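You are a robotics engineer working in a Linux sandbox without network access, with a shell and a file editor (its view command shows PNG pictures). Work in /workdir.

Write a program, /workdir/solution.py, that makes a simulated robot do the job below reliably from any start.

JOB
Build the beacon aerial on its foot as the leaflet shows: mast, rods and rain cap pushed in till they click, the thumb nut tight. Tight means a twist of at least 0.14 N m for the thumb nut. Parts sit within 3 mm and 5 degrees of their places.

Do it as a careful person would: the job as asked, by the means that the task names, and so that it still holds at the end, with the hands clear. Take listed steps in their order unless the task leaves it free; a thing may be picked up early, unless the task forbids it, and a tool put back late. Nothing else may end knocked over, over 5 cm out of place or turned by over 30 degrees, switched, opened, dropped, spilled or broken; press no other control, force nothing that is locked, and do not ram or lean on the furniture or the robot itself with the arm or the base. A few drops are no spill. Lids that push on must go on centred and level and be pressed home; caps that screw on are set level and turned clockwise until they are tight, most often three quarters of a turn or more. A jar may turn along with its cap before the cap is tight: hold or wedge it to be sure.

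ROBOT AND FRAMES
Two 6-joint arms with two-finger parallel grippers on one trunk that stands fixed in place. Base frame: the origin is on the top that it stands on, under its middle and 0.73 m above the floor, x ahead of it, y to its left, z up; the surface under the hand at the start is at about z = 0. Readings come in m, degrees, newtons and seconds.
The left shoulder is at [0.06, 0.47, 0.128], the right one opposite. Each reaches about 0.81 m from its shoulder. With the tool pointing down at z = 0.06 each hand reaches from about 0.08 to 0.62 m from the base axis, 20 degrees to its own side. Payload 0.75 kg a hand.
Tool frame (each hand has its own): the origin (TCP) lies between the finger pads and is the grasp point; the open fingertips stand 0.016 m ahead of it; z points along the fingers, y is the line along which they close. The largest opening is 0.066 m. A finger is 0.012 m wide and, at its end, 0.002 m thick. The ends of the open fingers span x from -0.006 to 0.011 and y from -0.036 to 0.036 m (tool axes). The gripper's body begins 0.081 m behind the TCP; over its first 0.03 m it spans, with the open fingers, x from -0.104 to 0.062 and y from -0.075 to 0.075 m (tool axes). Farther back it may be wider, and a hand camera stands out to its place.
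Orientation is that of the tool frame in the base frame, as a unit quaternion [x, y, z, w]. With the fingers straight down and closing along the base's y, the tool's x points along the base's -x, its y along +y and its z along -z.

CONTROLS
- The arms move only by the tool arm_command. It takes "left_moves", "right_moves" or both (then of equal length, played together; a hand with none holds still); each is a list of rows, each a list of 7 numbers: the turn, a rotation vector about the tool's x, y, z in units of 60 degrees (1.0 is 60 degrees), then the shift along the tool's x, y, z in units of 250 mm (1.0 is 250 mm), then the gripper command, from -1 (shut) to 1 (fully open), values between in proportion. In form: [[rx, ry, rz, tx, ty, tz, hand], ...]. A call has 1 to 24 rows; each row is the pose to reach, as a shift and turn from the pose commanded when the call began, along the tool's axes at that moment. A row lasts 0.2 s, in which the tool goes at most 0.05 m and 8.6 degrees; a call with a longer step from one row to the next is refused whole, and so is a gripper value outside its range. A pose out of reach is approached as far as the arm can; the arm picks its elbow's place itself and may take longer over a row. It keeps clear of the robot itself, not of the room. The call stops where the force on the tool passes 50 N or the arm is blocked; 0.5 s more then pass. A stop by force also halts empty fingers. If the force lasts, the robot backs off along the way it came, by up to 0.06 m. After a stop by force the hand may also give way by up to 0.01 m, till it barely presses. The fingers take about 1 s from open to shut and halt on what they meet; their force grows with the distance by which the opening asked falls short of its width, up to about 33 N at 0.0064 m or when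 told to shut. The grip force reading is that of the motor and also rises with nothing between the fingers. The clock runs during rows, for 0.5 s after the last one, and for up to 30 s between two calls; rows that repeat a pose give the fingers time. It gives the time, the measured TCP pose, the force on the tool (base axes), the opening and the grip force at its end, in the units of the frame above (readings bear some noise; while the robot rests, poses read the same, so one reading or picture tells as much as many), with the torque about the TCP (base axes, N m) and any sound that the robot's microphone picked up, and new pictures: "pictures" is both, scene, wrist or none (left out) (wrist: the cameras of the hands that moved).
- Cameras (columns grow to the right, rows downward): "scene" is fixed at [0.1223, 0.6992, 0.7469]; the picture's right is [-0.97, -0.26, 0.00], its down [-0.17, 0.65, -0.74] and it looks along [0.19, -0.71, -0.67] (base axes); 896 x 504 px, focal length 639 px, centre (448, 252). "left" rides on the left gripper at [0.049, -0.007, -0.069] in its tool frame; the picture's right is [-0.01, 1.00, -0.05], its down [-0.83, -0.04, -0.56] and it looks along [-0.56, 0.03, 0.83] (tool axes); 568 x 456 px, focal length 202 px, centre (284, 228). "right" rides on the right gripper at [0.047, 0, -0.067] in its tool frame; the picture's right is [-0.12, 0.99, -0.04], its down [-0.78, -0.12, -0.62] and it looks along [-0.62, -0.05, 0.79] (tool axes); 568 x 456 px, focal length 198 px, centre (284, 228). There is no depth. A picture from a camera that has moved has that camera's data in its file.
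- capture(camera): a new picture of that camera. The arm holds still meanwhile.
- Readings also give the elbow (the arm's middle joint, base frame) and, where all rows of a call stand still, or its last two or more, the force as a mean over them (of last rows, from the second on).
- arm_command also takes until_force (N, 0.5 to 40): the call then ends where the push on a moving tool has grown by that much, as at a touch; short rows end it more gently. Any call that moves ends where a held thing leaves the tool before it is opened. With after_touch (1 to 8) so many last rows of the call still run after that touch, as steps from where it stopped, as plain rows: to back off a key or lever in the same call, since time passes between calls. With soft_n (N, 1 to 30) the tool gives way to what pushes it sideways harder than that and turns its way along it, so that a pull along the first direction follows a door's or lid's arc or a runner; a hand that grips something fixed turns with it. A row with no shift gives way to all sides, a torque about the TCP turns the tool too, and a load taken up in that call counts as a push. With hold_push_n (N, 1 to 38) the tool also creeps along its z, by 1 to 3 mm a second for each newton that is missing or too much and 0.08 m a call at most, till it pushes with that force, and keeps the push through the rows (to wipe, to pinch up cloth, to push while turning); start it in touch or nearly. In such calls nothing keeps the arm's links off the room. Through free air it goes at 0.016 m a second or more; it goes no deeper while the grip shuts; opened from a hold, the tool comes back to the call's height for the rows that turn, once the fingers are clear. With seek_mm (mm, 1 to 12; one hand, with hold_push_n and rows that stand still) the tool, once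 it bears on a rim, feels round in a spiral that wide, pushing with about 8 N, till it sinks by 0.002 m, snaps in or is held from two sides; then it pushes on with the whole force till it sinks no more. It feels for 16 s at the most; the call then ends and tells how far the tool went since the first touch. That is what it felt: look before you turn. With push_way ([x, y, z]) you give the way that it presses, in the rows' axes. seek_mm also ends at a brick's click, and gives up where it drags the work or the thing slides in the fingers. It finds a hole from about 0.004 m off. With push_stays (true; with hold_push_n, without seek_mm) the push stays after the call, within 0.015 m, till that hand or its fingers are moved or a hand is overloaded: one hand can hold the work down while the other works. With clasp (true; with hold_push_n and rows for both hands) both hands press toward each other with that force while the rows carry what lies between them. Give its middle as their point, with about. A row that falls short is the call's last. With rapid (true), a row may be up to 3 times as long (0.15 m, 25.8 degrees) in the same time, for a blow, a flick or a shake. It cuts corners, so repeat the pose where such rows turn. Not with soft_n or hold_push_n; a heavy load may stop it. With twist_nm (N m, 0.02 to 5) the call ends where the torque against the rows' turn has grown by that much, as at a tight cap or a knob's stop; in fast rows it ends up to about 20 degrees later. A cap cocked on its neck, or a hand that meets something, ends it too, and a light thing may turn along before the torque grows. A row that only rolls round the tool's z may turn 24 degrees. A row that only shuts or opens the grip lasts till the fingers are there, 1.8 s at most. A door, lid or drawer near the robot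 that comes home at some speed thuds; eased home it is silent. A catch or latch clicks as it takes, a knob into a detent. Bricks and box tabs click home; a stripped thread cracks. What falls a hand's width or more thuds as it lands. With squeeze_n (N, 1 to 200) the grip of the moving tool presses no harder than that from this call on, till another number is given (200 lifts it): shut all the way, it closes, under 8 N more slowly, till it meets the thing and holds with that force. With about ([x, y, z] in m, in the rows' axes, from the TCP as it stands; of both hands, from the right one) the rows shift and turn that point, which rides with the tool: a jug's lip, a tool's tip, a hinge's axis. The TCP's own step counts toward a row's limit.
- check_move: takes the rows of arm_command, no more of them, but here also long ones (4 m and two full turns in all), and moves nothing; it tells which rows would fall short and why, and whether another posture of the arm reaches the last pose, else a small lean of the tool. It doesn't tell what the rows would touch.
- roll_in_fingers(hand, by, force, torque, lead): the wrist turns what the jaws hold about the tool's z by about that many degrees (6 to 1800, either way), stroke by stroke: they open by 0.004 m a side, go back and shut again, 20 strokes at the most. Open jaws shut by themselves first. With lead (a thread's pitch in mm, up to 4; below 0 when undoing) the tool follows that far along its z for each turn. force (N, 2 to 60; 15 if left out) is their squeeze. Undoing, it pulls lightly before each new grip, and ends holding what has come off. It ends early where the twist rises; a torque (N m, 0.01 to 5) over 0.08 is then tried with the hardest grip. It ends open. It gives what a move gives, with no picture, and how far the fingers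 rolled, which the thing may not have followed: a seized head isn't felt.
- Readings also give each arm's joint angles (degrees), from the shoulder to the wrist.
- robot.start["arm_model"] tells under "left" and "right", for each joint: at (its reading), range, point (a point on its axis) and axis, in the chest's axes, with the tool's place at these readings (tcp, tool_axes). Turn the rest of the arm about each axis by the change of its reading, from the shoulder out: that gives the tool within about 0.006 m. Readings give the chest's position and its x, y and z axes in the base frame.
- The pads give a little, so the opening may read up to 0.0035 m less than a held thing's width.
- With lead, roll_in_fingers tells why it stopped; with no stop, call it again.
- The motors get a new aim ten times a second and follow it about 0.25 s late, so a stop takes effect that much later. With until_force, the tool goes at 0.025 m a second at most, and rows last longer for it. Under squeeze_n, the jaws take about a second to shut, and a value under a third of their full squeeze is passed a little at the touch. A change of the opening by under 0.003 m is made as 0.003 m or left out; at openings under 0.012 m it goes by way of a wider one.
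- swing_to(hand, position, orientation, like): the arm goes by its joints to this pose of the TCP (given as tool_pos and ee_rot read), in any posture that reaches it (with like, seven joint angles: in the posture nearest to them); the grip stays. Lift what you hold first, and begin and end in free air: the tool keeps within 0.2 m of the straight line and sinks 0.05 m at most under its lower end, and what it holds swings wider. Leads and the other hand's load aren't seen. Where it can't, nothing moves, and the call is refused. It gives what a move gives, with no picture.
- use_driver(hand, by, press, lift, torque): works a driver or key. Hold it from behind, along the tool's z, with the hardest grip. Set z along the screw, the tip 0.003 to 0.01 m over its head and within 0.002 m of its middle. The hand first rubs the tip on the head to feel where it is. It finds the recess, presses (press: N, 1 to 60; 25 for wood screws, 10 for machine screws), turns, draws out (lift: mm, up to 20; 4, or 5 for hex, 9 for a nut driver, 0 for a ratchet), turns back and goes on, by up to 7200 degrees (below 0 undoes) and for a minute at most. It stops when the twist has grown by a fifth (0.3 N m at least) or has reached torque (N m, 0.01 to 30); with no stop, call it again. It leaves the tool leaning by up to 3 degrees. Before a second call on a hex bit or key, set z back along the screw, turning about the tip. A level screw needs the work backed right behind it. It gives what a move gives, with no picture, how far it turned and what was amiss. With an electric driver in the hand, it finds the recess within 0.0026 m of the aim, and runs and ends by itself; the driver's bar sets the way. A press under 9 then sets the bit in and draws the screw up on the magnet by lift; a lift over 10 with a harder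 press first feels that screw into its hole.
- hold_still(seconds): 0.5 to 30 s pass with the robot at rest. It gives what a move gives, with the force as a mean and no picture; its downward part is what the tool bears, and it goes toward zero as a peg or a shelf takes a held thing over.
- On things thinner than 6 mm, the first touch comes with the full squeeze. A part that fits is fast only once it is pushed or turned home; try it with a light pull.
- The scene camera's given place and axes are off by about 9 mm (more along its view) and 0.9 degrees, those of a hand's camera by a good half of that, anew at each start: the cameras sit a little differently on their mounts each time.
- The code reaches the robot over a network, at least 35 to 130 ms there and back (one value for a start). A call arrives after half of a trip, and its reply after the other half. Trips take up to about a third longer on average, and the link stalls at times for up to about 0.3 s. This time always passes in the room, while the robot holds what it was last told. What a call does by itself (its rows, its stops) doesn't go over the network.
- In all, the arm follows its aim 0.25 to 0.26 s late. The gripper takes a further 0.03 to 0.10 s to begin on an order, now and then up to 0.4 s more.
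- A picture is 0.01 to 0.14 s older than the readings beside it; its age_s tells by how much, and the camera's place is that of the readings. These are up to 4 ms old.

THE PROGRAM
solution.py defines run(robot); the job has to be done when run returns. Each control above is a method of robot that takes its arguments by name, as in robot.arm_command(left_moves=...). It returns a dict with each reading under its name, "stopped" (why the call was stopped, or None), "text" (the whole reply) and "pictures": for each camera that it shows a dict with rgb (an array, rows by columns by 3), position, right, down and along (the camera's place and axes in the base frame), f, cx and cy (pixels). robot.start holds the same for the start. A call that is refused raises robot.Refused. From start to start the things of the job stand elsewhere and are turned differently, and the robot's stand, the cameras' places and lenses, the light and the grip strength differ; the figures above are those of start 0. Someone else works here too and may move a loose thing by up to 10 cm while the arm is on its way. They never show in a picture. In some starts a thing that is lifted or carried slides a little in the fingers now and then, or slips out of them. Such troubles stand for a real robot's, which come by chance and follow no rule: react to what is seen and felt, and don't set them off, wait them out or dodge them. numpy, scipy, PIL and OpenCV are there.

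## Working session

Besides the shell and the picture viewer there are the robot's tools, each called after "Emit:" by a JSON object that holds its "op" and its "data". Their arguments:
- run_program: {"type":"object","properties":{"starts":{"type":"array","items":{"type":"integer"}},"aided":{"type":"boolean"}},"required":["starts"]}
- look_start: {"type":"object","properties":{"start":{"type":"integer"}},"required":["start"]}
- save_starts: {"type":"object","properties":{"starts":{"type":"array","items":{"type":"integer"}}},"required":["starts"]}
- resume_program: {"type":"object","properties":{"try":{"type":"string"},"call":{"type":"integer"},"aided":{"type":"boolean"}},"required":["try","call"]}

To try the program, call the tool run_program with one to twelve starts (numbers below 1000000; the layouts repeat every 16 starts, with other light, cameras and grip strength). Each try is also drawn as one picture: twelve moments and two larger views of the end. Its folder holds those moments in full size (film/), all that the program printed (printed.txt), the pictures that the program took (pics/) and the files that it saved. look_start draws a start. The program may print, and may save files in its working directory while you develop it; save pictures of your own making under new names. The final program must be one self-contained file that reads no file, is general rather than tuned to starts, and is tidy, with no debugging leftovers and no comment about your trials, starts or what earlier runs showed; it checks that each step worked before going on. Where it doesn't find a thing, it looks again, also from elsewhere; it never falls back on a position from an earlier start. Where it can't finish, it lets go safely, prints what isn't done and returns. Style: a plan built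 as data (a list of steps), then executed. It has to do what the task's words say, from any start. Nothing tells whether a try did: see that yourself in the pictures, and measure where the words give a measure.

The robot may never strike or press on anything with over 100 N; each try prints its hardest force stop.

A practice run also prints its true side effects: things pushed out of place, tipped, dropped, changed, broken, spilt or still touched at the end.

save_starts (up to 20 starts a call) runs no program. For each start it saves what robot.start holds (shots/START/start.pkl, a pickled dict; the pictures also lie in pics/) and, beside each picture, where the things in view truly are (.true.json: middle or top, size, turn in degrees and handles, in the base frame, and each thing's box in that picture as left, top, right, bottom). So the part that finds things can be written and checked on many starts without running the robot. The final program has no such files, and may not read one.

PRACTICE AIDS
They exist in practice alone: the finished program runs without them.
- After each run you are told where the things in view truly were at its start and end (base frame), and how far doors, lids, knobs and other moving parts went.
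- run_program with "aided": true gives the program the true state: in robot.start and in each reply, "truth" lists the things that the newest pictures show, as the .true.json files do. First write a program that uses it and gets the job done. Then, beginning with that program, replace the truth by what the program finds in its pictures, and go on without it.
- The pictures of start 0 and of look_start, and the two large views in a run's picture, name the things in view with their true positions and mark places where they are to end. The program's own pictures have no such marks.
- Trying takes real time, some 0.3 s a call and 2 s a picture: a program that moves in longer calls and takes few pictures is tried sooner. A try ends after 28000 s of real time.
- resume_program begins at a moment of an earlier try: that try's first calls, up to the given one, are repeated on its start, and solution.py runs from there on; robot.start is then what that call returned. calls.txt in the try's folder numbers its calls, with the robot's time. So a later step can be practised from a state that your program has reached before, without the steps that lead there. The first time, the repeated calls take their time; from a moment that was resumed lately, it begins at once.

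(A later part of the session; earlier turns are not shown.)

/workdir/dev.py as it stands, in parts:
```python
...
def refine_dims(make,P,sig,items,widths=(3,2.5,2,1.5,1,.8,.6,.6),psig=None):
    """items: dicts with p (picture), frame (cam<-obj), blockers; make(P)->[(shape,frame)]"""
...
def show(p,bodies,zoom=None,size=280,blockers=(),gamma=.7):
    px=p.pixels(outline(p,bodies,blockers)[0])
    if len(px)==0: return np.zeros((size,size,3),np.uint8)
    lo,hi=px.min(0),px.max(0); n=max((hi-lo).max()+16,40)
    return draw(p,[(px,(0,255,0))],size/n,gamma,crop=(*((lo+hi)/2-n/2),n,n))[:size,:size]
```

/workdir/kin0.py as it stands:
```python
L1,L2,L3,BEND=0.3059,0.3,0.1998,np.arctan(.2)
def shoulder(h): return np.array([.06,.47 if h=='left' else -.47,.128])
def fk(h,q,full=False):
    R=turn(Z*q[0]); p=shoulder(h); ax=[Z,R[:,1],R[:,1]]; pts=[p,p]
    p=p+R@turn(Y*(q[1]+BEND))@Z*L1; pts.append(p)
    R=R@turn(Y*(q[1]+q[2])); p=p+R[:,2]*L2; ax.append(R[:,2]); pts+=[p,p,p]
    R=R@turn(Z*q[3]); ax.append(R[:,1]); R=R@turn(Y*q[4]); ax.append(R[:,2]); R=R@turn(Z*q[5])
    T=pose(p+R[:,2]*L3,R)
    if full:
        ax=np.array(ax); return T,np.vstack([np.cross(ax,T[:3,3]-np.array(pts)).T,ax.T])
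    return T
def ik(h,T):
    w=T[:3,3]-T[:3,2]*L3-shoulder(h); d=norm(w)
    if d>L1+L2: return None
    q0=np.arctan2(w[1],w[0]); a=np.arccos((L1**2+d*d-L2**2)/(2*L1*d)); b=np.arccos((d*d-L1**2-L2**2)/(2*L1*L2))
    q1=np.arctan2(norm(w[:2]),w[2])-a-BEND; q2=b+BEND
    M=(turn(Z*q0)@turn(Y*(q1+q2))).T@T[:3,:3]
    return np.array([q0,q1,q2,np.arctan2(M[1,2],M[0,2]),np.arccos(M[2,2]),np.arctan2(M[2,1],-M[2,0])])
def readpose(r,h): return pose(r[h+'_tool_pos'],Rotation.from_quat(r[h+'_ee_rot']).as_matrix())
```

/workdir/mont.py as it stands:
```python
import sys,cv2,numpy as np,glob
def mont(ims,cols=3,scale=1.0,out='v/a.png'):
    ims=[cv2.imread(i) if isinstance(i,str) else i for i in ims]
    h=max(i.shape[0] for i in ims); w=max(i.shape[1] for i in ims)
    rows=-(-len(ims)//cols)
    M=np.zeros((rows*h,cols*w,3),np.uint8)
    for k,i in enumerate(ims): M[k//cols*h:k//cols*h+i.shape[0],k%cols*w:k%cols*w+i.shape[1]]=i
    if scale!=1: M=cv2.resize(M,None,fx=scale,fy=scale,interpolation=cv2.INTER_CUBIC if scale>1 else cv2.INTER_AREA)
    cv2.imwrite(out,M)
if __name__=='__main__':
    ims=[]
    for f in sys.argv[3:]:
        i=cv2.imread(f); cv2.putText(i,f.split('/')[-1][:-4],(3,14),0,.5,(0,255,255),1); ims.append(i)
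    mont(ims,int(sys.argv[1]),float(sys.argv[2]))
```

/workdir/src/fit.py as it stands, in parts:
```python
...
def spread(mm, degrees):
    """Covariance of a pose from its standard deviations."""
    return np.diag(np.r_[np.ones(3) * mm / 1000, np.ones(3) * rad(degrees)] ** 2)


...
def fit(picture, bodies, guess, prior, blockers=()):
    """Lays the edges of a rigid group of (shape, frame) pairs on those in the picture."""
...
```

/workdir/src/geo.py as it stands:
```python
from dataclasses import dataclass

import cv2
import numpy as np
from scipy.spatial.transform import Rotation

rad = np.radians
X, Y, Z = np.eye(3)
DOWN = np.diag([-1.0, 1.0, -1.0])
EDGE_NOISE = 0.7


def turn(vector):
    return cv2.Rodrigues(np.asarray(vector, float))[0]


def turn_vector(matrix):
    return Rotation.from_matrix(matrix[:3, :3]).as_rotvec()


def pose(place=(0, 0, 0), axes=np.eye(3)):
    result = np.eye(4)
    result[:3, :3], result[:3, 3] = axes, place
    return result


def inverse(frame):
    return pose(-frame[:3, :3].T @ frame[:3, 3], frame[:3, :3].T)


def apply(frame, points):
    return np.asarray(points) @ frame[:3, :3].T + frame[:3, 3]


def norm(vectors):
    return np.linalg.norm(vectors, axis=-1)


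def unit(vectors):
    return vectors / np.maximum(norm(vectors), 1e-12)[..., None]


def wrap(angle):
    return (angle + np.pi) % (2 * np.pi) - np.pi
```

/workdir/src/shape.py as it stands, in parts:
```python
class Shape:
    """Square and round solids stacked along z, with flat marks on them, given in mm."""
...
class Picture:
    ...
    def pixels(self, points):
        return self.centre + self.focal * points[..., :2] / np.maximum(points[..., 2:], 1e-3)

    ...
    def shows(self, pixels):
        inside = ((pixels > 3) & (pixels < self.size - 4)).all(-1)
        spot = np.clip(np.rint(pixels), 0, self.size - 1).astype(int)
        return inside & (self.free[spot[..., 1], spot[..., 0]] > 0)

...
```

View /workdir/v/a.png

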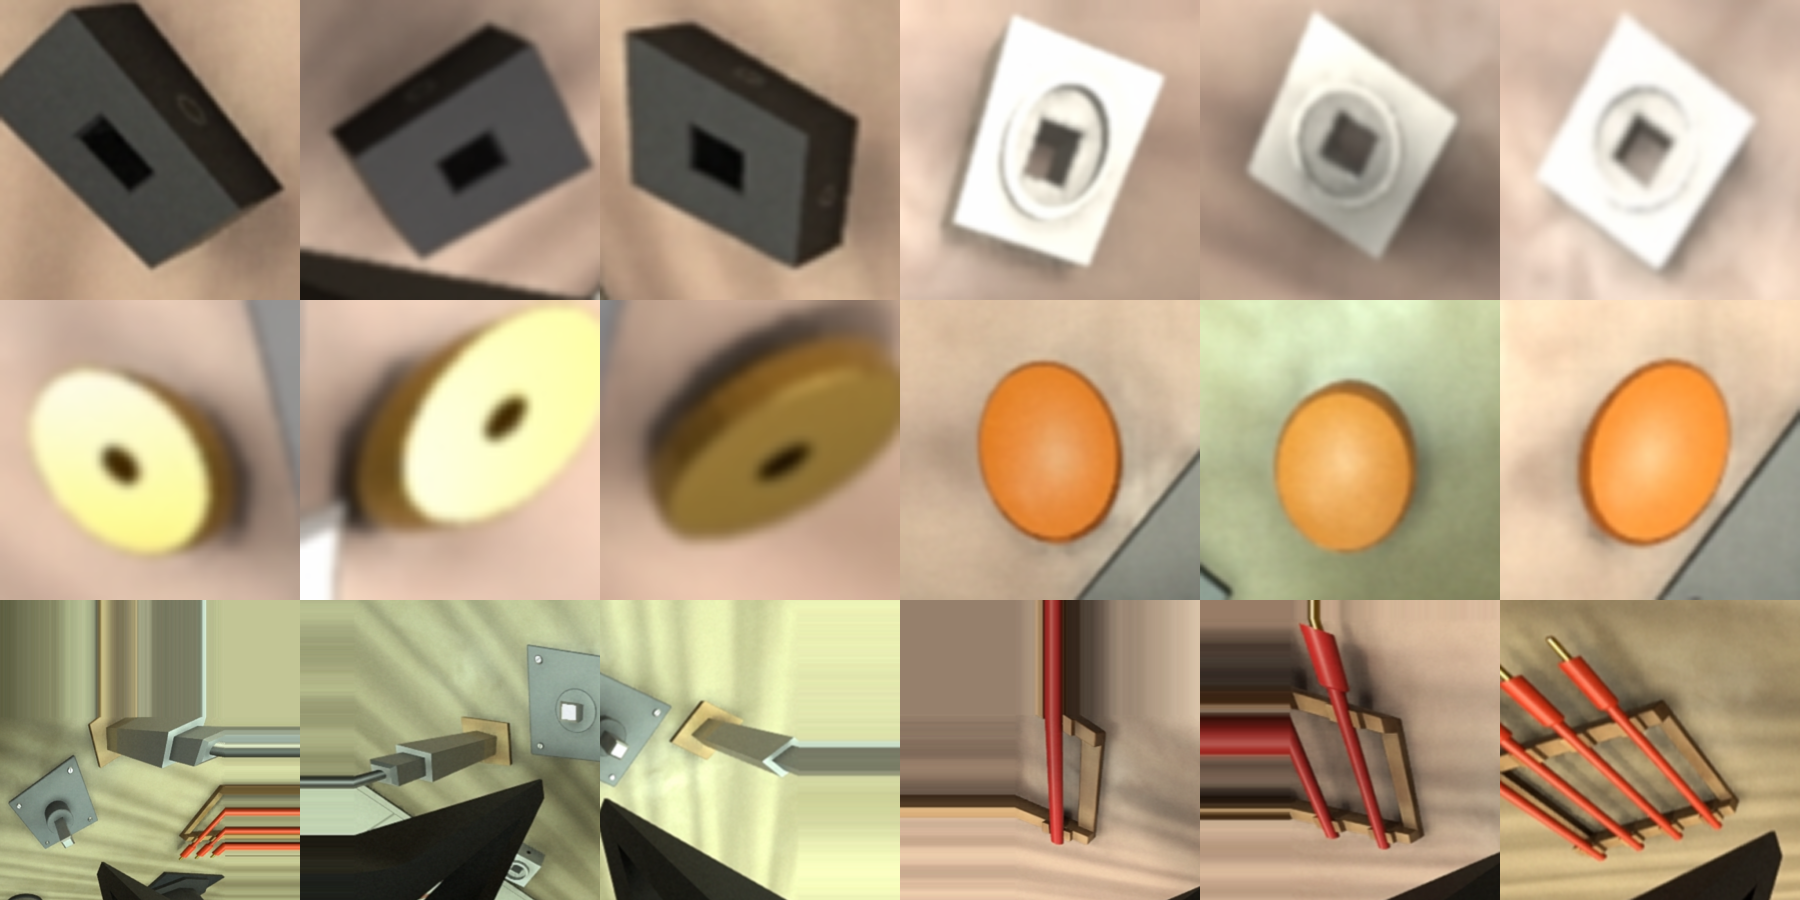

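```bash
cd /workdir; cat > an12.py <<'E'
exec(open('dev.py').read())
V=pickle.load(open('views.pkl','rb'))
FT={'003_start0':pose((.294,.037,0),turn(Z*rad(40))),'003_start2':pose((.302,-.026,-.008),turn(Z*rad(41.9)))}
E4=np.eye(4)
M={'reflector hub':(lambda P:[(Shape([('square',25,0,P[0])],[('square',P[1],(0,0,P[0]),Z)]),E4)],[26,7.5],[1,1],13),
'feed hub':(lambda P:[(Shape([('square',25,0,P[0]),('round',P[1],P[0],P[2])],[('round',P[3],(0,0,P[2]),Z)]+[('round',P[4],25*n+Z*P[5],n) for n in(X,Y,-X,-Y)]),E4)],[26,17,32,15,3.3,13],[1,2,1,2,1,1],16),
'thumb nut':(lambda P:[(Shape([('round',P[0],0,P[1]),('round',13,P[1],16)],[('round',P[2],(0,0,16),Z)]),E4)],[8,7,2.5],[2,2,1],8),
'rain cap':(lambda P:[(Shape([('round',21,0,P[0])]),E4)],[27],[3],15.5),
'aerial mast':(lambda P:[(Shape([('square',25,-8,0),('square',P[5],0,P[0]),('square',P[1],P[0],P[2]),('round',P[3],P[2],P[4])]),E4)],[100,7,122,2.5,145,11],[5,1,5,1,1,1],72.5),
'dipole rod':(lambda P:[(Shape([('round',P[0],-P[1],0),('round',P[2],-P[3],-P[1]),('round',P[4],-157.5,-P[3])]),E4)],[2,15,6.5,45,4],[1,3,1,5,1],-78.7),
'reflector rod':(lambda P:[(Shape([('round',P[0],-P[1],0),('round',P[2],-P[3],-P[1]),('round',P[4],-177.5,-P[3])]),E4)],[2,15,6.5,45,4],[1,3,1,5,1],-88.7)}
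ims=[]
for n,(make,P,sig,zc) in M.items():
    I=[]
    for v in V:
        if v['f'].share<.8 or v['l']['tag']!='view': continue
        for t in v['l']['r']['truth']:
            if t['name']!=n: continue
            R=turn(Z*rad(t['yaw']))
            if n.endswith('rod'): R=turn(Z*rad(t['yaw']-90))@turn(Y*np.pi/2)
            W=inverse(FT[v['run']])@pose(t['centre'],R); W[:3,3]/=.985; g=v['f'].frame@W; c=g[:3,3]; px=v['p'].pixels(c)
            if c[2]>0 and v['p'].shows(px+np.array([[0,0],[25,25],[-25,25],[0,-35]])).all() and v['p'].shows(v['p'].pixels(apply(g,[Z*zc/1e3,-Z*zc/1e3]))).all() and norm(c)<.42:
                f=fit(v['p'],make(P),g@pose((0,0,-zc/1e3)),spread(3,[1,1,2])); 
                if f.share>.4: I.append(dict(p=v['p'],frame=f.frame,z=c[2]))
    I=sorted(I,key=lambda i:i['z'])[:25]; print(n,len(I))
    P=refine_dims(make,P,sig,I,psig=spread(1,.3))
    ims+=[show(i['p'],[(make(P)[0][0],i['frame'])],size=300) for i in I[:6:3]]
mont(ims,5)
E
python3 an12.py
```

```text
reflector hub 17
[24.82  7.16] share 0.93 
  sd [0.12 0.08]
feed hub 25
[25.62 16.14 29.41 15.95  2.81 12.61] share 0.87 
  sd [0.11 0.04 0.11 0.05 0.09 0.17]
thumb nut 25
[6.29 7.46 2.26] share 0.90 
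  sd [0.77 0.22 0.06]
rain cap 25
[26.16] share 0.83 
  sd [0.17]
aerial mast 25
[100.66   6.88 122.74   2.75 144.72  10.92] share 0.82 
  sd [0.14 0.03 0.15 0.04 0.16 0.02]
dipole rod 15
[ 2.36 12.21  6.35 40.13  3.9 ] share 0.87 
  sd [0.1  0.11 0.06 0.19 0.03]
reflector rod 24
[ 1.11 14.01  6.1  40.97  2.27] share 0.76 
  sd [0.12 0.18 0.07 0.18 0.04]
```

View /workdir/v/a.png

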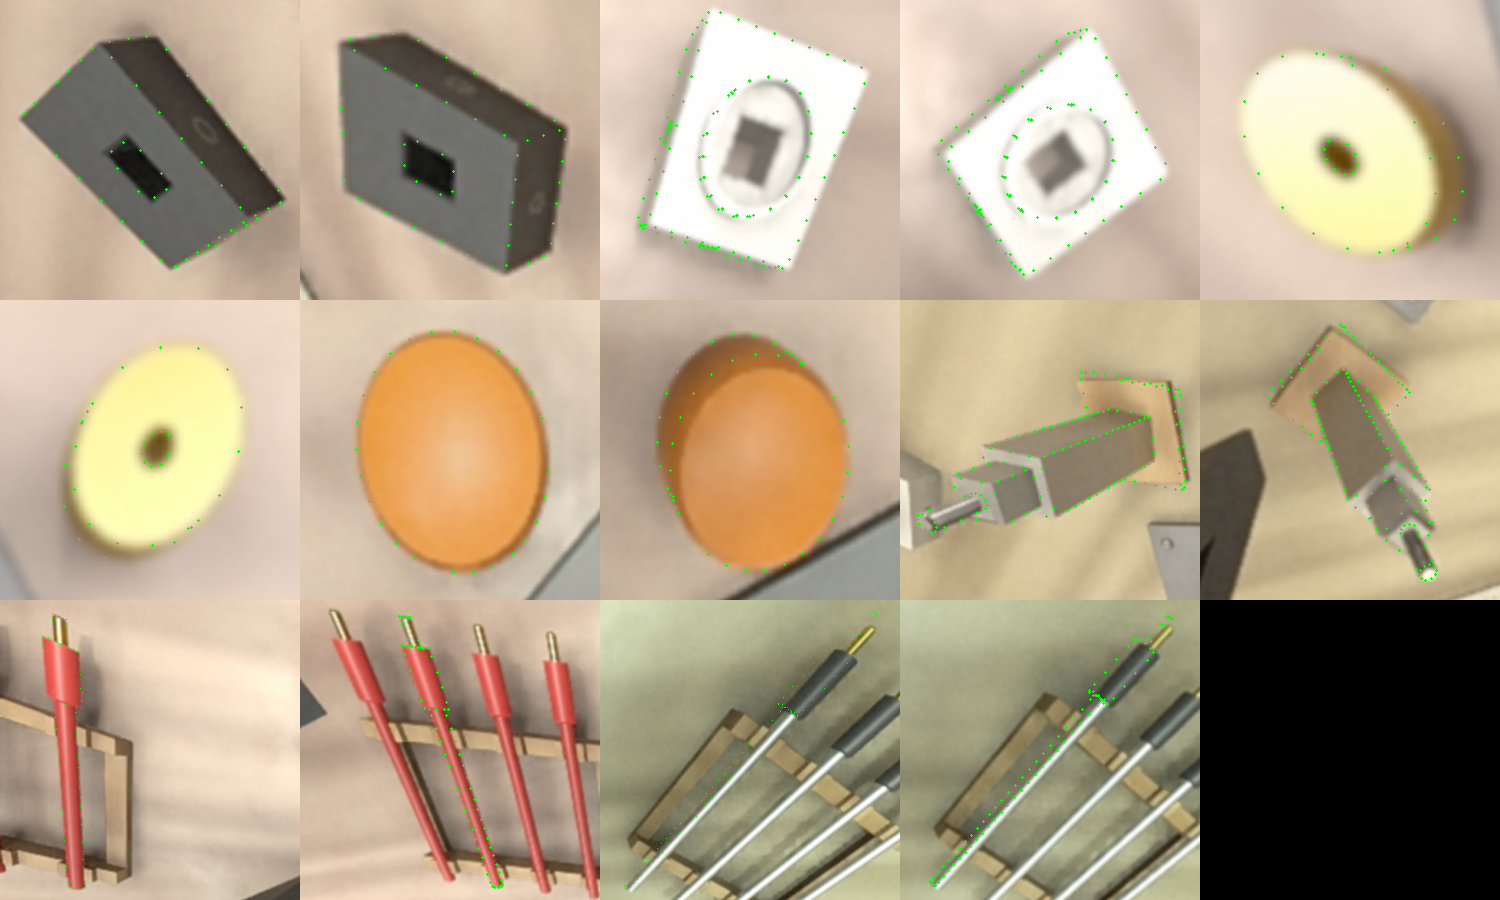

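```bash
cd /workdir
cat > exp2.py <<'E'
import pickle
np.set_printoptions(precision=1,suppress=True,linewidth=200)
def run(robot):
    cmd={}; LOG=[]
    def swing(h,T):
        r=robot.swing_to(hand=h,position=T[:3,3].tolist(),orientation=Rotation.from_matrix(T[:3,:3]).as_quat().tolist()); cmd[h]=T; return r
    def go(h,T,n=1):
        d=inverse(cmd[h])@T; cmd[h]=T
        r=robot.arm_command(**{h+'_moves':[[*(turn_vector(d)/rad(60)).tolist(),*(d[:3,3]/.25).tolist(),1]]*n}); LOG.append((T,r)); return r
    swing('right',pose((.32,-.42,.26),DOWN)); h='left'
    r=swing(h,pose((.3,.04,.15),turn(Z*-1.)@DOWN)); p0=np.array(r['left_tool_pos']); q0=ik(h,cmd[h])
    def rep(r): print(np.degrees(ik(h,cmd[h])-q0),(np.array(r['left_tool_pos'])-p0)@turn(Z*q0[0])*1e3,np.delete(r['left_joint angles'],2)*[-1,1,1,-1,1,-1]-np.degrees(q0),r['time_s'])
    for i in range(5): rep(go(h,cmd[h]))
    print('hold')
    for i in range(2): rep(robot.hold_still(seconds=1))
    for j in(4,3,0,2):
        print('joint',j)
        for s in [1]*7+[-1]*9:
            q=ik(h,cmd[h]); q[j]+=rad(.1)*s; rep(go(h,fk(h,q)))
E
cat src/geo.py kin0.py exp2.py > solution.py
```

```text
(no output)
```

Emit:
{"op": "run_program", "data": {"starts": [0], "aided": true}}

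```text
start 0: the program ran to its end; ended at 58 s after 73 calls; force stops 0; side effects: none; picture: runs/005_start0/film.png
truly, at the start (base frame, m): reflector hub middle [0.485, 0.046, 0.012], turned -117.0 degrees; feed hub middle [0.221, 0.179, 0.015], turned -105.0 degrees; aerial mast middle [0.445, -0.064, 0.079], turned 28.0 degrees; reflector rod middle [0.443, 0.33, 0.023], turned -116.0 degrees; reflector rod middle [0.425, 0.294, 0.023], turned -116.0 degrees; reflector rod middle [0.408, 0.259, 0.023], turned -116.0 degrees; reflector rod middle [0.39, 0.223, 0.023], turned -116.0 degrees; dipole rod middle [0.256, -0.205, 0.023], turned -111.0 degrees; dipole rod middle [0.242, -0.242, 0.023], turned -111.0 degrees; dipole rod middle [0.227, -0.279, 0.023], turned -111.0 degrees; dipole rod middle [0.213, -0.316, 0.023], turned -111.0 degrees; thumb nut middle [0.34, -0.022, 0.007], turned -41.0 degrees; rain cap middle [0.242, -0.034, 0.015], turned 131.0 degrees; mast block middle [0.445, -0.064, 0.01], turned -61.0 degrees; reflector rod rack middle [0.427, 0.272, 0.012], turned -116.0 degrees; dipole rod rack middle [0.254, -0.268, 0.012], turned -111.0 degrees
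truly, at the end (base frame, m): reflector hub middle [0.485, 0.046, 0.012], turned -117.0 degrees; feed hub middle [0.221, 0.179, 0.015], turned -105.0 degrees; aerial mast middle [0.445, -0.064, 0.079], turned 28.0 degrees; reflector rod middle [0.443, 0.33, 0.023], turned -116.0 degrees; reflector rod middle [0.425, 0.294, 0.023], turned -116.0 degrees; reflector rod middle [0.408, 0.259, 0.023], turned -116.0 degrees; reflector rod middle [0.39, 0.223, 0.023], turned -116.0 degrees; dipole rod middle [0.256, -0.205, 0.023], turned -111.0 degrees; dipole rod middle [0.242, -0.242, 0.023], turned -111.0 degrees; dipole rod middle [0.227, -0.279, 0.023], turned -111.0 degrees; dipole rod middle [0.213, -0.316, 0.023], turned -111.0 degrees; thumb nut middle [0.34, -0.022, 0.007], turned -41.0 degrees; rain cap middle [0.242, -0.034, 0.015], turned 131.0 degrees; mast block middle [0.445, -0.064, 0.01], turned -61.0 degrees; reflector rod rack middle [0.427, 0.272, 0.012], turned -116.0 degrees; dipole rod rack middle [0.254, -0.268, 0.012], turned -111.0 degrees
0.4 -0.   0.  -0.2 -0.2  0. ] [ 3.8  2.5 -1.4] [ 0.3  0.6  0.6 -0.2 -0.5  0.1] 37.2
[ 0.5 -0.   0.  -0.2 -0.2  0. ] [ 3.9  3.  -1.3] [ 0.3  0.6  0.6 -0.2 -0.5  0.1] 37.9
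[ 0.6 -0.   0.  -0.2 -0.2  0. ] [ 4.   4.7 -1. ] [ 0.5  0.6  0.6 -0.2 -0.5  0.1] 38.6
[ 0.7 -0.   0.  -0.2 -0.2  0. ] [ 3.9  5.3 -1. ] [ 0.6  0.6  0.6 -0.2 -0.5  0.1] 39.4
[ 0.6 -0.   0.  -0.2 -0.2  0. ] [ 3.8  5.3 -1. ] [ 0.6  0.6  0.6 -0.2 -0.4  0.1] 40.1
[ 0.5 -0.   0.  -0.2 -0.2  0. ] [ 3.8  5.3 -1. ] [ 0.6  0.6  0.6 -0.2 -0.4  0.1] 40.9
[ 0.4 -0.   0.  -0.2 -0.2  0. ] [ 3.8  5.3 -1. ] [ 0.6  0.6  0.6 -0.2 -0.4  0.1] 41.6
[ 0.3 -0.   0.  -0.2 -0.2  0. ] [ 3.8  4.3 -1. ] [ 0.5  0.6  0.6 -0.2 -0.4  0. ] 42.4
[ 0.2 -0.   0.  -0.2 -0.2 -0. ] [ 3.7  4.2 -1. ] [ 0.5  0.6  0.6 -0.2 -0.4  0. ] 43.1
[ 0.1 -0.   0.  -0.2 -0.2 -0. ] [ 3.5  3.2 -1.4] [ 0.4  0.6  0.6 -0.3 -0.4  0. ] 43.9
[-0.  -0.   0.  -0.2 -0.2 -0. ] [ 3.5  3.2 -1.4] [ 0.4  0.6  0.6 -0.3 -0.4  0. ] 44.6
[-0.1 -0.   0.  -0.2 -0.2  0. ] [ 3.6  1.8 -1.3] [ 0.3  0.6  0.6 -0.3 -0.4  0. ] 45.4
[-0.2 -0.   0.  -0.2 -0.2 -0. ] [ 3.6 -0.9 -1.3] [-0.1  0.6  0.6 -0.2 -0.4  0. ] 46.2
joint 2
[-0.2 -0.   0.1 -0.2 -0.2 -0. ] [ 3.8 -0.8 -2. ] [-0.1  0.6  0.7 -0.2 -0.6  0. ] 46.9
[-0.2 -0.   0.2 -0.2 -0.2 -0. ] [ 1.7 -0.8 -1.5] [-0.1  0.6  0.6 -0.2  0.1  0. ] 47.7
[-0.2 -0.   0.3 -0.2 -0.2 -0. ] [ 1.7 -0.8 -1.5] [-0.1  0.6  0.6 -0.2  0.1  0. ] 48.4
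[-0.2 -0.   0.4 -0.2 -0.2  0. ] [ 2.  -0.9 -1.5] [-0.1  0.6  0.6 -0.2 -0.   0. ] 49.2
[-0.2 -0.   0.5 -0.2 -0.2 -0. ] [ 2.  -0.9 -1.5] [-0.1  0.6  0.6 -0.2 -0.   0. ] 49.9
[-0.2 -0.   0.6 -0.2 -0.2 -0. ] [ 2.2 -0.9 -2.2] [-0.1  0.6  0.7 -0.2 -0.2  0. ] 50.7
[-0.2 -0.   0.7 -0.2 -0.2 -0. ] [ 1.  -0.8 -2.6] [-0.1  0.6  0.8 -0.2 -0.   0. ] 51.6
[-0.2 -0.   0.6 -0.2 -0.2 -0. ] [ 0.9 -0.8 -2.6] [-0.1  0.6  0.8 -0.2 -0.   0. ] 52.4
[-0.2 -0.   0.5 -0.2 -0.2 -0. ] [ 0.8 -0.8 -2.8] [-0.1  0.8  0.6 -0.2  0.3  0. ] 53.2
[-0.2 -0.   0.4 -0.2 -0.2  0. ] [ 2.6 -0.9 -2.7] [-0.1  0.8  0.6 -0.2 -0.2  0. ] 54.0
[-0.2 -0.   0.3 -0.2 -0.2 -0. ] [ 2.6 -0.9 -2.7] [-0.1  0.8  0.6 -0.2 -0.2  0. ] 54.7
[-0.2 -0.   0.2 -0.2 -0.2 -0. ] [ 2.1 -0.7 -2.7] [-0.1  0.8  0.6 -0.2 -0.   0. ] 55.5
[-0.2 -0.   0.1 -0.2 -0.2 -0. ] [ 2.1 -0.7 -2.7] [-0.1  0.8  0.6 -0.2 -0.   0. ] 56.2
[-0.2 -0.   0.  -0.2 -0.2 -0. ] [ 2.3 -1.2 -2.6] [-0.2  0.8  0.6 -0.1 -0.1 -0.1] 57.0
[-0.2 -0.  -0.1 -0.2 -0.2  0. ] [ 2.4 -1.2 -2.6] [-0.2  0.8  0.6 -0.1 -0.1 -0.1] 57.7
[-0.2 -0.  -0.2 -0.2 -0.2  0. ] [ 2.4 -1.2 -2.6] [-0.2  0.8  0.6 -0.1 -0.1 -0.1] 58.5
```

```bash
cd /workdir; cat runs/004_start0/printed.txt | tr -s ' ' | sed 's/-0\. /0 /g; s/0\. /0 /g'
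```

```text
cat: runs/004_start0/printed.txt: No such file or directory
```

```bash
cd /workdir; head -42 runs/005_start0/printed.txt | tr -s ' ' | sed 's/-0\. /0 /g; s/0\. /0 /g'; ls runs
```

```text
[0 0 0 0 0 0.] [0.5 0.1 0 ] [-0.1 0.2 1. 0 0 -0.3] 4.1
[0 0 0 0 0 0.] [0.5 0.1 0 ] [-0.1 0.2 1. 0 0 -0.3] 4.8
[0 0 0 0 0 0.] [0.5 0.1 0 ] [-0.1 0.2 1. 0 0 -0.3] 5.6
[0 0 0 0 0 0.] [0.5 0.1 0 ] [-0.1 0.2 1. 0 0 -0.3] 6.3
[0 0 0 0 0 0.] [0.5 0.1 0 ] [-0.1 0.2 1. 0 0 -0.3] 7.1
hold
[0 0 0 0 0 0.] [0.5 0.1 0 ] [-0.1 0.2 1. 0 0 -0.3] 8.6
[0 0 0 0 0 0.] [0.5 0.1 0 ] [-0.1 0.2 1. 0 0 -0.3] 10.2
joint 4
[ 0 0 0 0 0.1 0 ] [0.5 0.1 0 ] [-0.1 0.2 1. 0 0 -0.3] 10.9
[ 0 0 0 0 0.2 0 ] [0.5 0.1 0 ] [-0.1 0.2 1. 0 0 -0.3] 11.7
[ 0 0 0 0 0.3 0 ] [ 0.8 -0.1 -0.4] [-0.1 0.4 0.8 -0.1 0.1 0.2] 12.4
[ 0 0 0 0 0.4 0 ] [ 1. -0.3 0.4] [-0.1 0.4 0.6 -0.1 0.3 0.2] 13.2
[ 0 0 0 0 0.5 0 ] [ 1. -0.3 0.4] [-0.1 0.4 0.6 -0.1 0.3 0.2] 13.9
[ 0 0 0 0 0.6 0 ] [0.4 0.7 0.2] [-0.1 0.6 0.4 0.2 0.8 0.2] 14.7
[ 0 0 0 0 0.7 0 ] [0.4 0.8 0.3] [-0.1 0.6 0.3 0.2 0.8 0.2] 15.4
[ 0 0 0 0 0.6 0 ] [0.4 0.8 0.3] [-0.1 0.6 0.3 0.2 0.8 0.2] 16.2
[ 0 0 0 0 0.5 0 ] [0.4 0.8 0.3] [-0.1 0.6 0.3 0.2 0.8 0.2] 16.9
[ 0 0 0 0 0.4 0 ] [0.4 0.8 0.1] [-0.1 0.6 0.3 0.2 0.8 0.2] 17.7
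[ 0 0 0 0 0.3 0 ] [ 1.2 -0.1 -0.2] [-0.1 0.6 0.4 -0.1 0.5 0.2] 18.4
[ 0 0 0 0 0.2 0 ] [ 1.2 -0.2 -0.2] [-0.1 0.6 0.4 -0.1 0.5 0.2] 19.2
[ 0 0 0 0 0.1 0 ] [ 1.2 -0.1 -0.2] [-0.1 0.6 0.4 -0.1 0.5 0.2] 19.9
[ 0 0 0 0 0 0.] [ 2.5 0 -0.5] [-0.1 0.6 0.4 -0.1 0.1 0.1] 20.7
[ 0 0 0 0 -0.1 0 ] [ 3. 0 -0.8] [-0.1 0.6 0.5 -0.1 -0.1 0 ] 21.4
[ 0 0 0 0 -0.2 0 ] [ 3. 0 -0.8] [-0.1 0.6 0.5 -0.1 -0.1 -0.1] 22.2
joint 3
[ 0 0 0 0.1 -0.2 0 ] [ 3. 0 -0.8] [-0.1 0.6 0.5 -0.1 -0.1 -0.1] 22.9
[ 0 0 0 0.2 -0.2 0 ] [ 2.9 0.5 -0.7] [-0.1 0.6 0.5 0.1 -0.1 -0.1] 23.7
[ 0 0 0 0.3 -0.2 0 ] [ 2.9 0.5 -0.7] [-0.1 0.6 0.5 0.1 -0.1 -0.1] 24.4
[ 0 0 0 0.4 -0.2 0 ] [ 2.9 0.5 -0.7] [-0.1 0.6 0.5 0.1 -0.1 -0.1] 25.2
[ 0 0 0 0.5 -0.2 0 ] [ 2.9 0.5 -0.7] [-0.1 0.6 0.5 0.1 -0.1 -0.1] 25.9
[ 0 0 0 0.6 -0.2 0 ] [ 2.9 2.6 -0.8] [-0.1 0.6 0.5 0.7 -0.1 -0.1] 26.7
[ 0 0 0 0.7 -0.2 0 ] [ 3. 2.7 -0.8] [-0.1 0.6 0.5 0.7 -0.1 -0.1] 27.4
[ 0 0 0 0.6 -0.2 0 ] [ 3. 2.7 -0.8] [-0.1 0.6 0.5 0.7 -0.1 -0.1] 28.2
[ 0 0 0 0.5 -0.2 0 ] [ 2.9 2.5 -0.8] [-0.1 0.6 0.5 0.7 -0.1 -0.1] 28.9
[ 0 0 0 0.4 -0.2 0 ] [ 2.8 2.4 -0.8] [-0.1 0.6 0.5 0.6 -0.1 -0.1] 29.7
[ 0 0 0 0.3 -0.2 0 ] [ 2.8 2.4 -0.8] [-0.1 0.6 0.5 0.6 -0.1 -0.1] 30.4
[ 0 0 0 0.2 -0.2 0 ] [ 2.8 2.4 -0.8] [-0.1 0.6 0.5 0.6 -0.1 -0.1] 31.2
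[ 0 0 0 0.1 -0.2 0 ] [ 2.9 2.3 -0.8] [-0.1 0.6 0.5 0.6 -0.1 -0.1] 31.9
[ 0 0 0 0 -0.2 0 ] [ 3.6 -0.1 -0.7] [-0.1 0.6 0.5 -0.1 -0.3 -0.1] 32.7
[ 0 0 0 -0.1 -0.2 0 ] [ 3.6 -0.1 -0.7] [-0.1 0.6 0.5 -0.1 -0.3 -0.1] 33.4
[ 0 0 0 -0.2 -0.2 0 ] [ 3.9 -0.1 -1.2] [-0.1 0.6 0.6 -0.1 -0.5 -0.1] 34.2
002_start0
003_start0
003_start2
005_start0
```

```bash
cd /workdir; cat > exp3.py <<'E'
np.set_printoptions(precision=1,suppress=True,linewidth=200)
def run(robot):
    cmd={}
    def swing(h,T):
        r=robot.swing_to(hand=h,position=T[:3,3].tolist(),orientation=Rotation.from_matrix(T[:3,:3]).as_quat().tolist()); cmd[h]=T; return r
    def go(h,Ts,**k):
        rows=[[*(turn_vector(d)/rad(60)).tolist(),*(d[:3,3]/.25).tolist(),1] for d in[inverse(cmd[h])@T for T in Ts]]; cmd[h]=Ts[-1]
        return np.array(robot.arm_command(**{h+'_moves':rows},**k)[h+'_tool_pos'])
    swing('right',pose((.32,-.42,.26),DOWN)); h='left'; out=open('out.txt','w')
    T0=pose((.27,.06,.16),turn(Z*-1.)@DOWN@turn(Y*.3))
    for name,way in(('down',-Z),('side',unit(np.array([.7,-.7,0])))):
      for mode in 'ABCD':
        swing(h,pose(-way*.03)@T0); p=go(h,[pose(-way*.015)@T0,T0,T0]); es=[]
        for i in range(8):
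            e=T0[:3,3]-p; es.append(norm(e-way*(e@way))*1e3); T=pose(e*(1 if i<2 else .7))@cmd[h]
            if mode=='A': p=go(h,[T,T])
            if mode=='B': p=go(h,[pose(-way*.012)@T,pose(-way*.005)@T,T,T])
            if mode=='C': p=go(h,[fk(h,ik(h,T)+k*rad(np.array([.4,1,-.8,.6,.6,0]))) for k in(1.2,-1,.7,-.5,0,0)])
            if mode=='D': p=go(h,[T@pose(axes=turn(Z*rad(2))),T,T])
        ls=[]
        for i in range(4):
            T=pose(way*.003)@cmd[h]; p=go(h,[T,T]); e=p-T0[:3,3]; ls.append('%.1f@%.1f'%(norm(e-way*(e@way))*1e3,e@way*1e3))
        print(name,mode,np.array(es),ls,file=out,flush=True)
E
cat src/geo.py kin0.py exp3.py > solution.py
```

```text
(no output)
```

Emit:
{"op": "run_program", "data": {"starts": [0,2], "aided": true}}

```text
start 0: the program ran to its end; ended at 134 s after 113 calls; force stops 0; side effects: none; picture: runs/006_start0/film.png
truly, at the start (base frame, m): reflector hub middle [0.485, 0.046, 0.012], turned -117.0 degrees; feed hub middle [0.221, 0.179, 0.015], turned -105.0 degrees; aerial mast middle [0.445, -0.064, 0.079], turned 28.0 degrees; reflector rod middle [0.443, 0.33, 0.023], turned -116.0 degrees; reflector rod middle [0.425, 0.294, 0.023], turned -116.0 degrees; reflector rod middle [0.408, 0.259, 0.023], turned -116.0 degrees; reflector rod middle [0.39, 0.223, 0.023], turned -116.0 degrees; dipole rod middle [0.256, -0.205, 0.023], turned -111.0 degrees; dipole rod middle [0.242, -0.242, 0.023], turned -111.0 degrees; dipole rod middle [0.227, -0.279, 0.023], turned -111.0 degrees; dipole rod middle [0.213, -0.316, 0.023], turned -111.0 degrees; thumb nut middle [0.34, -0.022, 0.007], turned -41.0 degrees; rain cap middle [0.242, -0.034, 0.015], turned 131.0 degrees; mast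 block middle [0.445, -0.064, 0.01], turned -61.0 degrees; reflector rod rack middle [0.427, 0.272, 0.012], turned -116.0 degrees; dipole rod rack middle [0.254, -0.268, 0.012], turned -111.0 degrees
truly, at the end (base frame, m): reflector hub middle [0.485, 0.046, 0.012], turned -117.0 degrees; feed hub middle [0.221, 0.179, 0.015], turned -105.0 degrees; aerial mast middle [0.445, -0.064, 0.079], turned 28.0 degrees; reflector rod middle [0.443, 0.33, 0.023], turned -116.0 degrees; reflector rod middle [0.425, 0.294, 0.023], turned -116.0 degrees; reflector rod middle [0.408, 0.259, 0.023], turned -116.0 degrees; reflector rod middle [0.39, 0.223, 0.023], turned -116.0 degrees; dipole rod middle [0.256, -0.205, 0.023], turned -111.0 degrees; dipole rod middle [0.242, -0.242, 0.023], turned -111.0 degrees; dipole rod middle [0.227, -0.279, 0.023], turned -111.0 degrees; dipole rod middle [0.213, -0.316, 0.023], turned -111.0 degrees; thumb nut middle [0.34, -0.022, 0.007], turned -41.0 degrees; rain cap middle [0.242, -0.034, 0.015], turned 131.0 degrees; mast block middle [0.445, -0.064, 0.01], turned -61.0 degrees; dipole rod rack middle [0.254, -0.268, 0.012], turned -111.0 degrees; reflector rod rack middle [0.427, 0.272, 0.012], turned -116.0 degrees

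start 2: the program ran to its end; ended at 137 s after 113 calls; force stops 0; side effects: none; picture: runs/006_start2/film.png
truly, at the start (base frame, m): reflector hub middle [0.102, 0.291, 0.004], turned 155.0 degrees; feed hub middle [0.508, 0.064, 0.007], turned -81.0 degrees; aerial mast middle [0.399, -0.071, 0.07], turned 122.0 degrees; reflector rod middle [0.406, 0.305, 0.015], turned -127.0 degrees; reflector rod middle [0.382, 0.274, 0.015], turned -127.0 degrees; reflector rod middle [0.358, 0.242, 0.015], turned -127.0 degrees; reflector rod middle [0.334, 0.211, 0.015], turned -127.0 degrees; dipole rod middle [0.308, -0.313, 0.015], turned -81.0 degrees; dipole rod middle [0.314, -0.352, 0.015], turned -81.0 degrees; dipole rod middle [0.321, -0.391, 0.015], turned -81.0 degrees; dipole rod middle [0.327, -0.43, 0.015], turned -81.0 degrees; thumb nut middle [0.095, 0.188, -0.001], turned 33.0 degrees; rain cap middle [0.27, 0.1, 0.006], turned -47.0 degrees; mast block middle [0.399, -0.071, 0.002], turned -49.0 degrees; reflector rod rack middle [0.379, 0.251, 0.003], turned -127.0 degrees; leaflet middle [0.655, 0.022, 0.124], turned -92.0 degrees
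truly, at the end (base frame, m): reflector hub middle [0.102, 0.291, 0.004], turned 155.0 degrees; feed hub middle [0.508, 0.064, 0.007], turned -81.0 degrees; aerial mast middle [0.399, -0.071, 0.07], turned 122.0 degrees; reflector rod middle [0.406, 0.305, 0.015], turned -127.0 degrees; reflector rod middle [0.382, 0.274, 0.015], turned -127.0 degrees; reflector rod middle [0.358, 0.242, 0.015], turned -127.0 degrees; reflector rod middle [0.334, 0.211, 0.015], turned -127.0 degrees; dipole rod middle [0.308, -0.313, 0.015], turned -81.0 degrees; dipole rod middle [0.314, -0.352, 0.015], turned -81.0 degrees; dipole rod middle [0.321, -0.391, 0.015], turned -81.0 degrees; dipole rod middle [0.327, -0.43, 0.015], turned -81.0 degrees; thumb nut middle [0.095, 0.188, -0.001], turned 33.0 degrees; rain cap middle [0.27, 0.1, 0.006], turned -47.0 degrees; mast block middle [0.399, -0.071, 0.002], turned -49.0 degrees; dipole rod rack middle [0.338, -0.368, 0.003], turned -81.0 degrees; reflector rod rack middle [0.379, 0.251, 0.003], turned -127.0 degrees
```

```bash
cd /workdir; cat runs/*/out.txt
```

```text
down A [0.3 1.2 0.2 0.3 1.1 1.1 0.  0.4] ['0.4@1.5', '0.4@4.4', '0.6@7.5', '0.1@11.7']
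down B [0.4 0.3 0.1 0.7 0.8 0.4 0.4 0.3] ['0.2@3.4', '0.5@8.0', '0.9@11.6', '0.4@13.4']
down C [0.4 0.5 0.4 1.3 0.9 0.4 0.4 0.8] ['0.8@-0.1', '0.5@4.0', '0.8@7.1', '0.6@10.1']
down D [0.4 1.4 0.6 0.6 1.4 0.6 0.  1.3] ['0.4@-2.2', '0.4@1.7', '0.5@4.1', '0.7@7.4']
side A [7.1 0.2 1.1 1.2 1.2 1.3 0.8 0.6] ['0.3@2.1', '1.4@5.5', '1.8@7.9', '3.0@10.4']
side B [6.3 0.4 0.8 0.4 0.5 1.8 1.3 0.3] ['1.2@3.1', '1.5@6.9', '1.4@10.0', '1.4@12.7']
side C [6.8 2.  5.4 2.5 2.  1.9 3.5 2.5] ['9.6@1.6', '9.1@4.5', '8.9@7.3', '8.9@10.6']
side D [7.  0.4 0.7 1.1 3.7 4.1 2.  1.8] ['3.2@1.8', '3.2@5.7', '3.8@8.5', '4.7@11.6']
down A [0.6 1.3 0.4 0.4 0.7 0.9 0.5 0.5] ['0.4@2.2', '0.8@4.2', '0.4@8.1', '0.9@10.3']
down B [0.5 0.5 0.7 0.5 0.4 0.7 0.6 0.7] ['1.0@2.5', '0.9@6.2', '0.9@8.7', '1.0@11.7']
down C [1.  1.  0.6 1.4 1.4 0.4 0.4 0.7] ['1.0@2.1', '0.8@3.6', '0.8@7.5', '0.8@9.9']
down D [0.9 1.3 0.9 1.6 0.9 0.6 1.  1.3] ['0.6@-3.1', '0.9@0.4', '1.1@3.3', '1.3@5.2']
side A [6.7 0.6 0.6 0.6 0.1 0.1 0.1 1.4] ['1.2@1.1', '0.9@3.6', '0.1@6.6', '1.1@10.3']
side B [7.  0.4 0.4 0.9 0.8 0.8 1.2 1.1] ['0.6@3.5', '0.6@6.5', '0.9@9.5', '0.3@12.4']
side C [6.8 0.9 4.8 4.2 1.  0.1 2.  3.4] ['1.6@1.5', '4.0@4.5', '3.8@6.6', '4.1@9.8']
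side D [7.1 0.1 0.6 0.5 0.7 0.7 0.9 0.6] ['2.4@3.3', '2.2@4.9', '2.0@8.2', '1.7@11.5']
```

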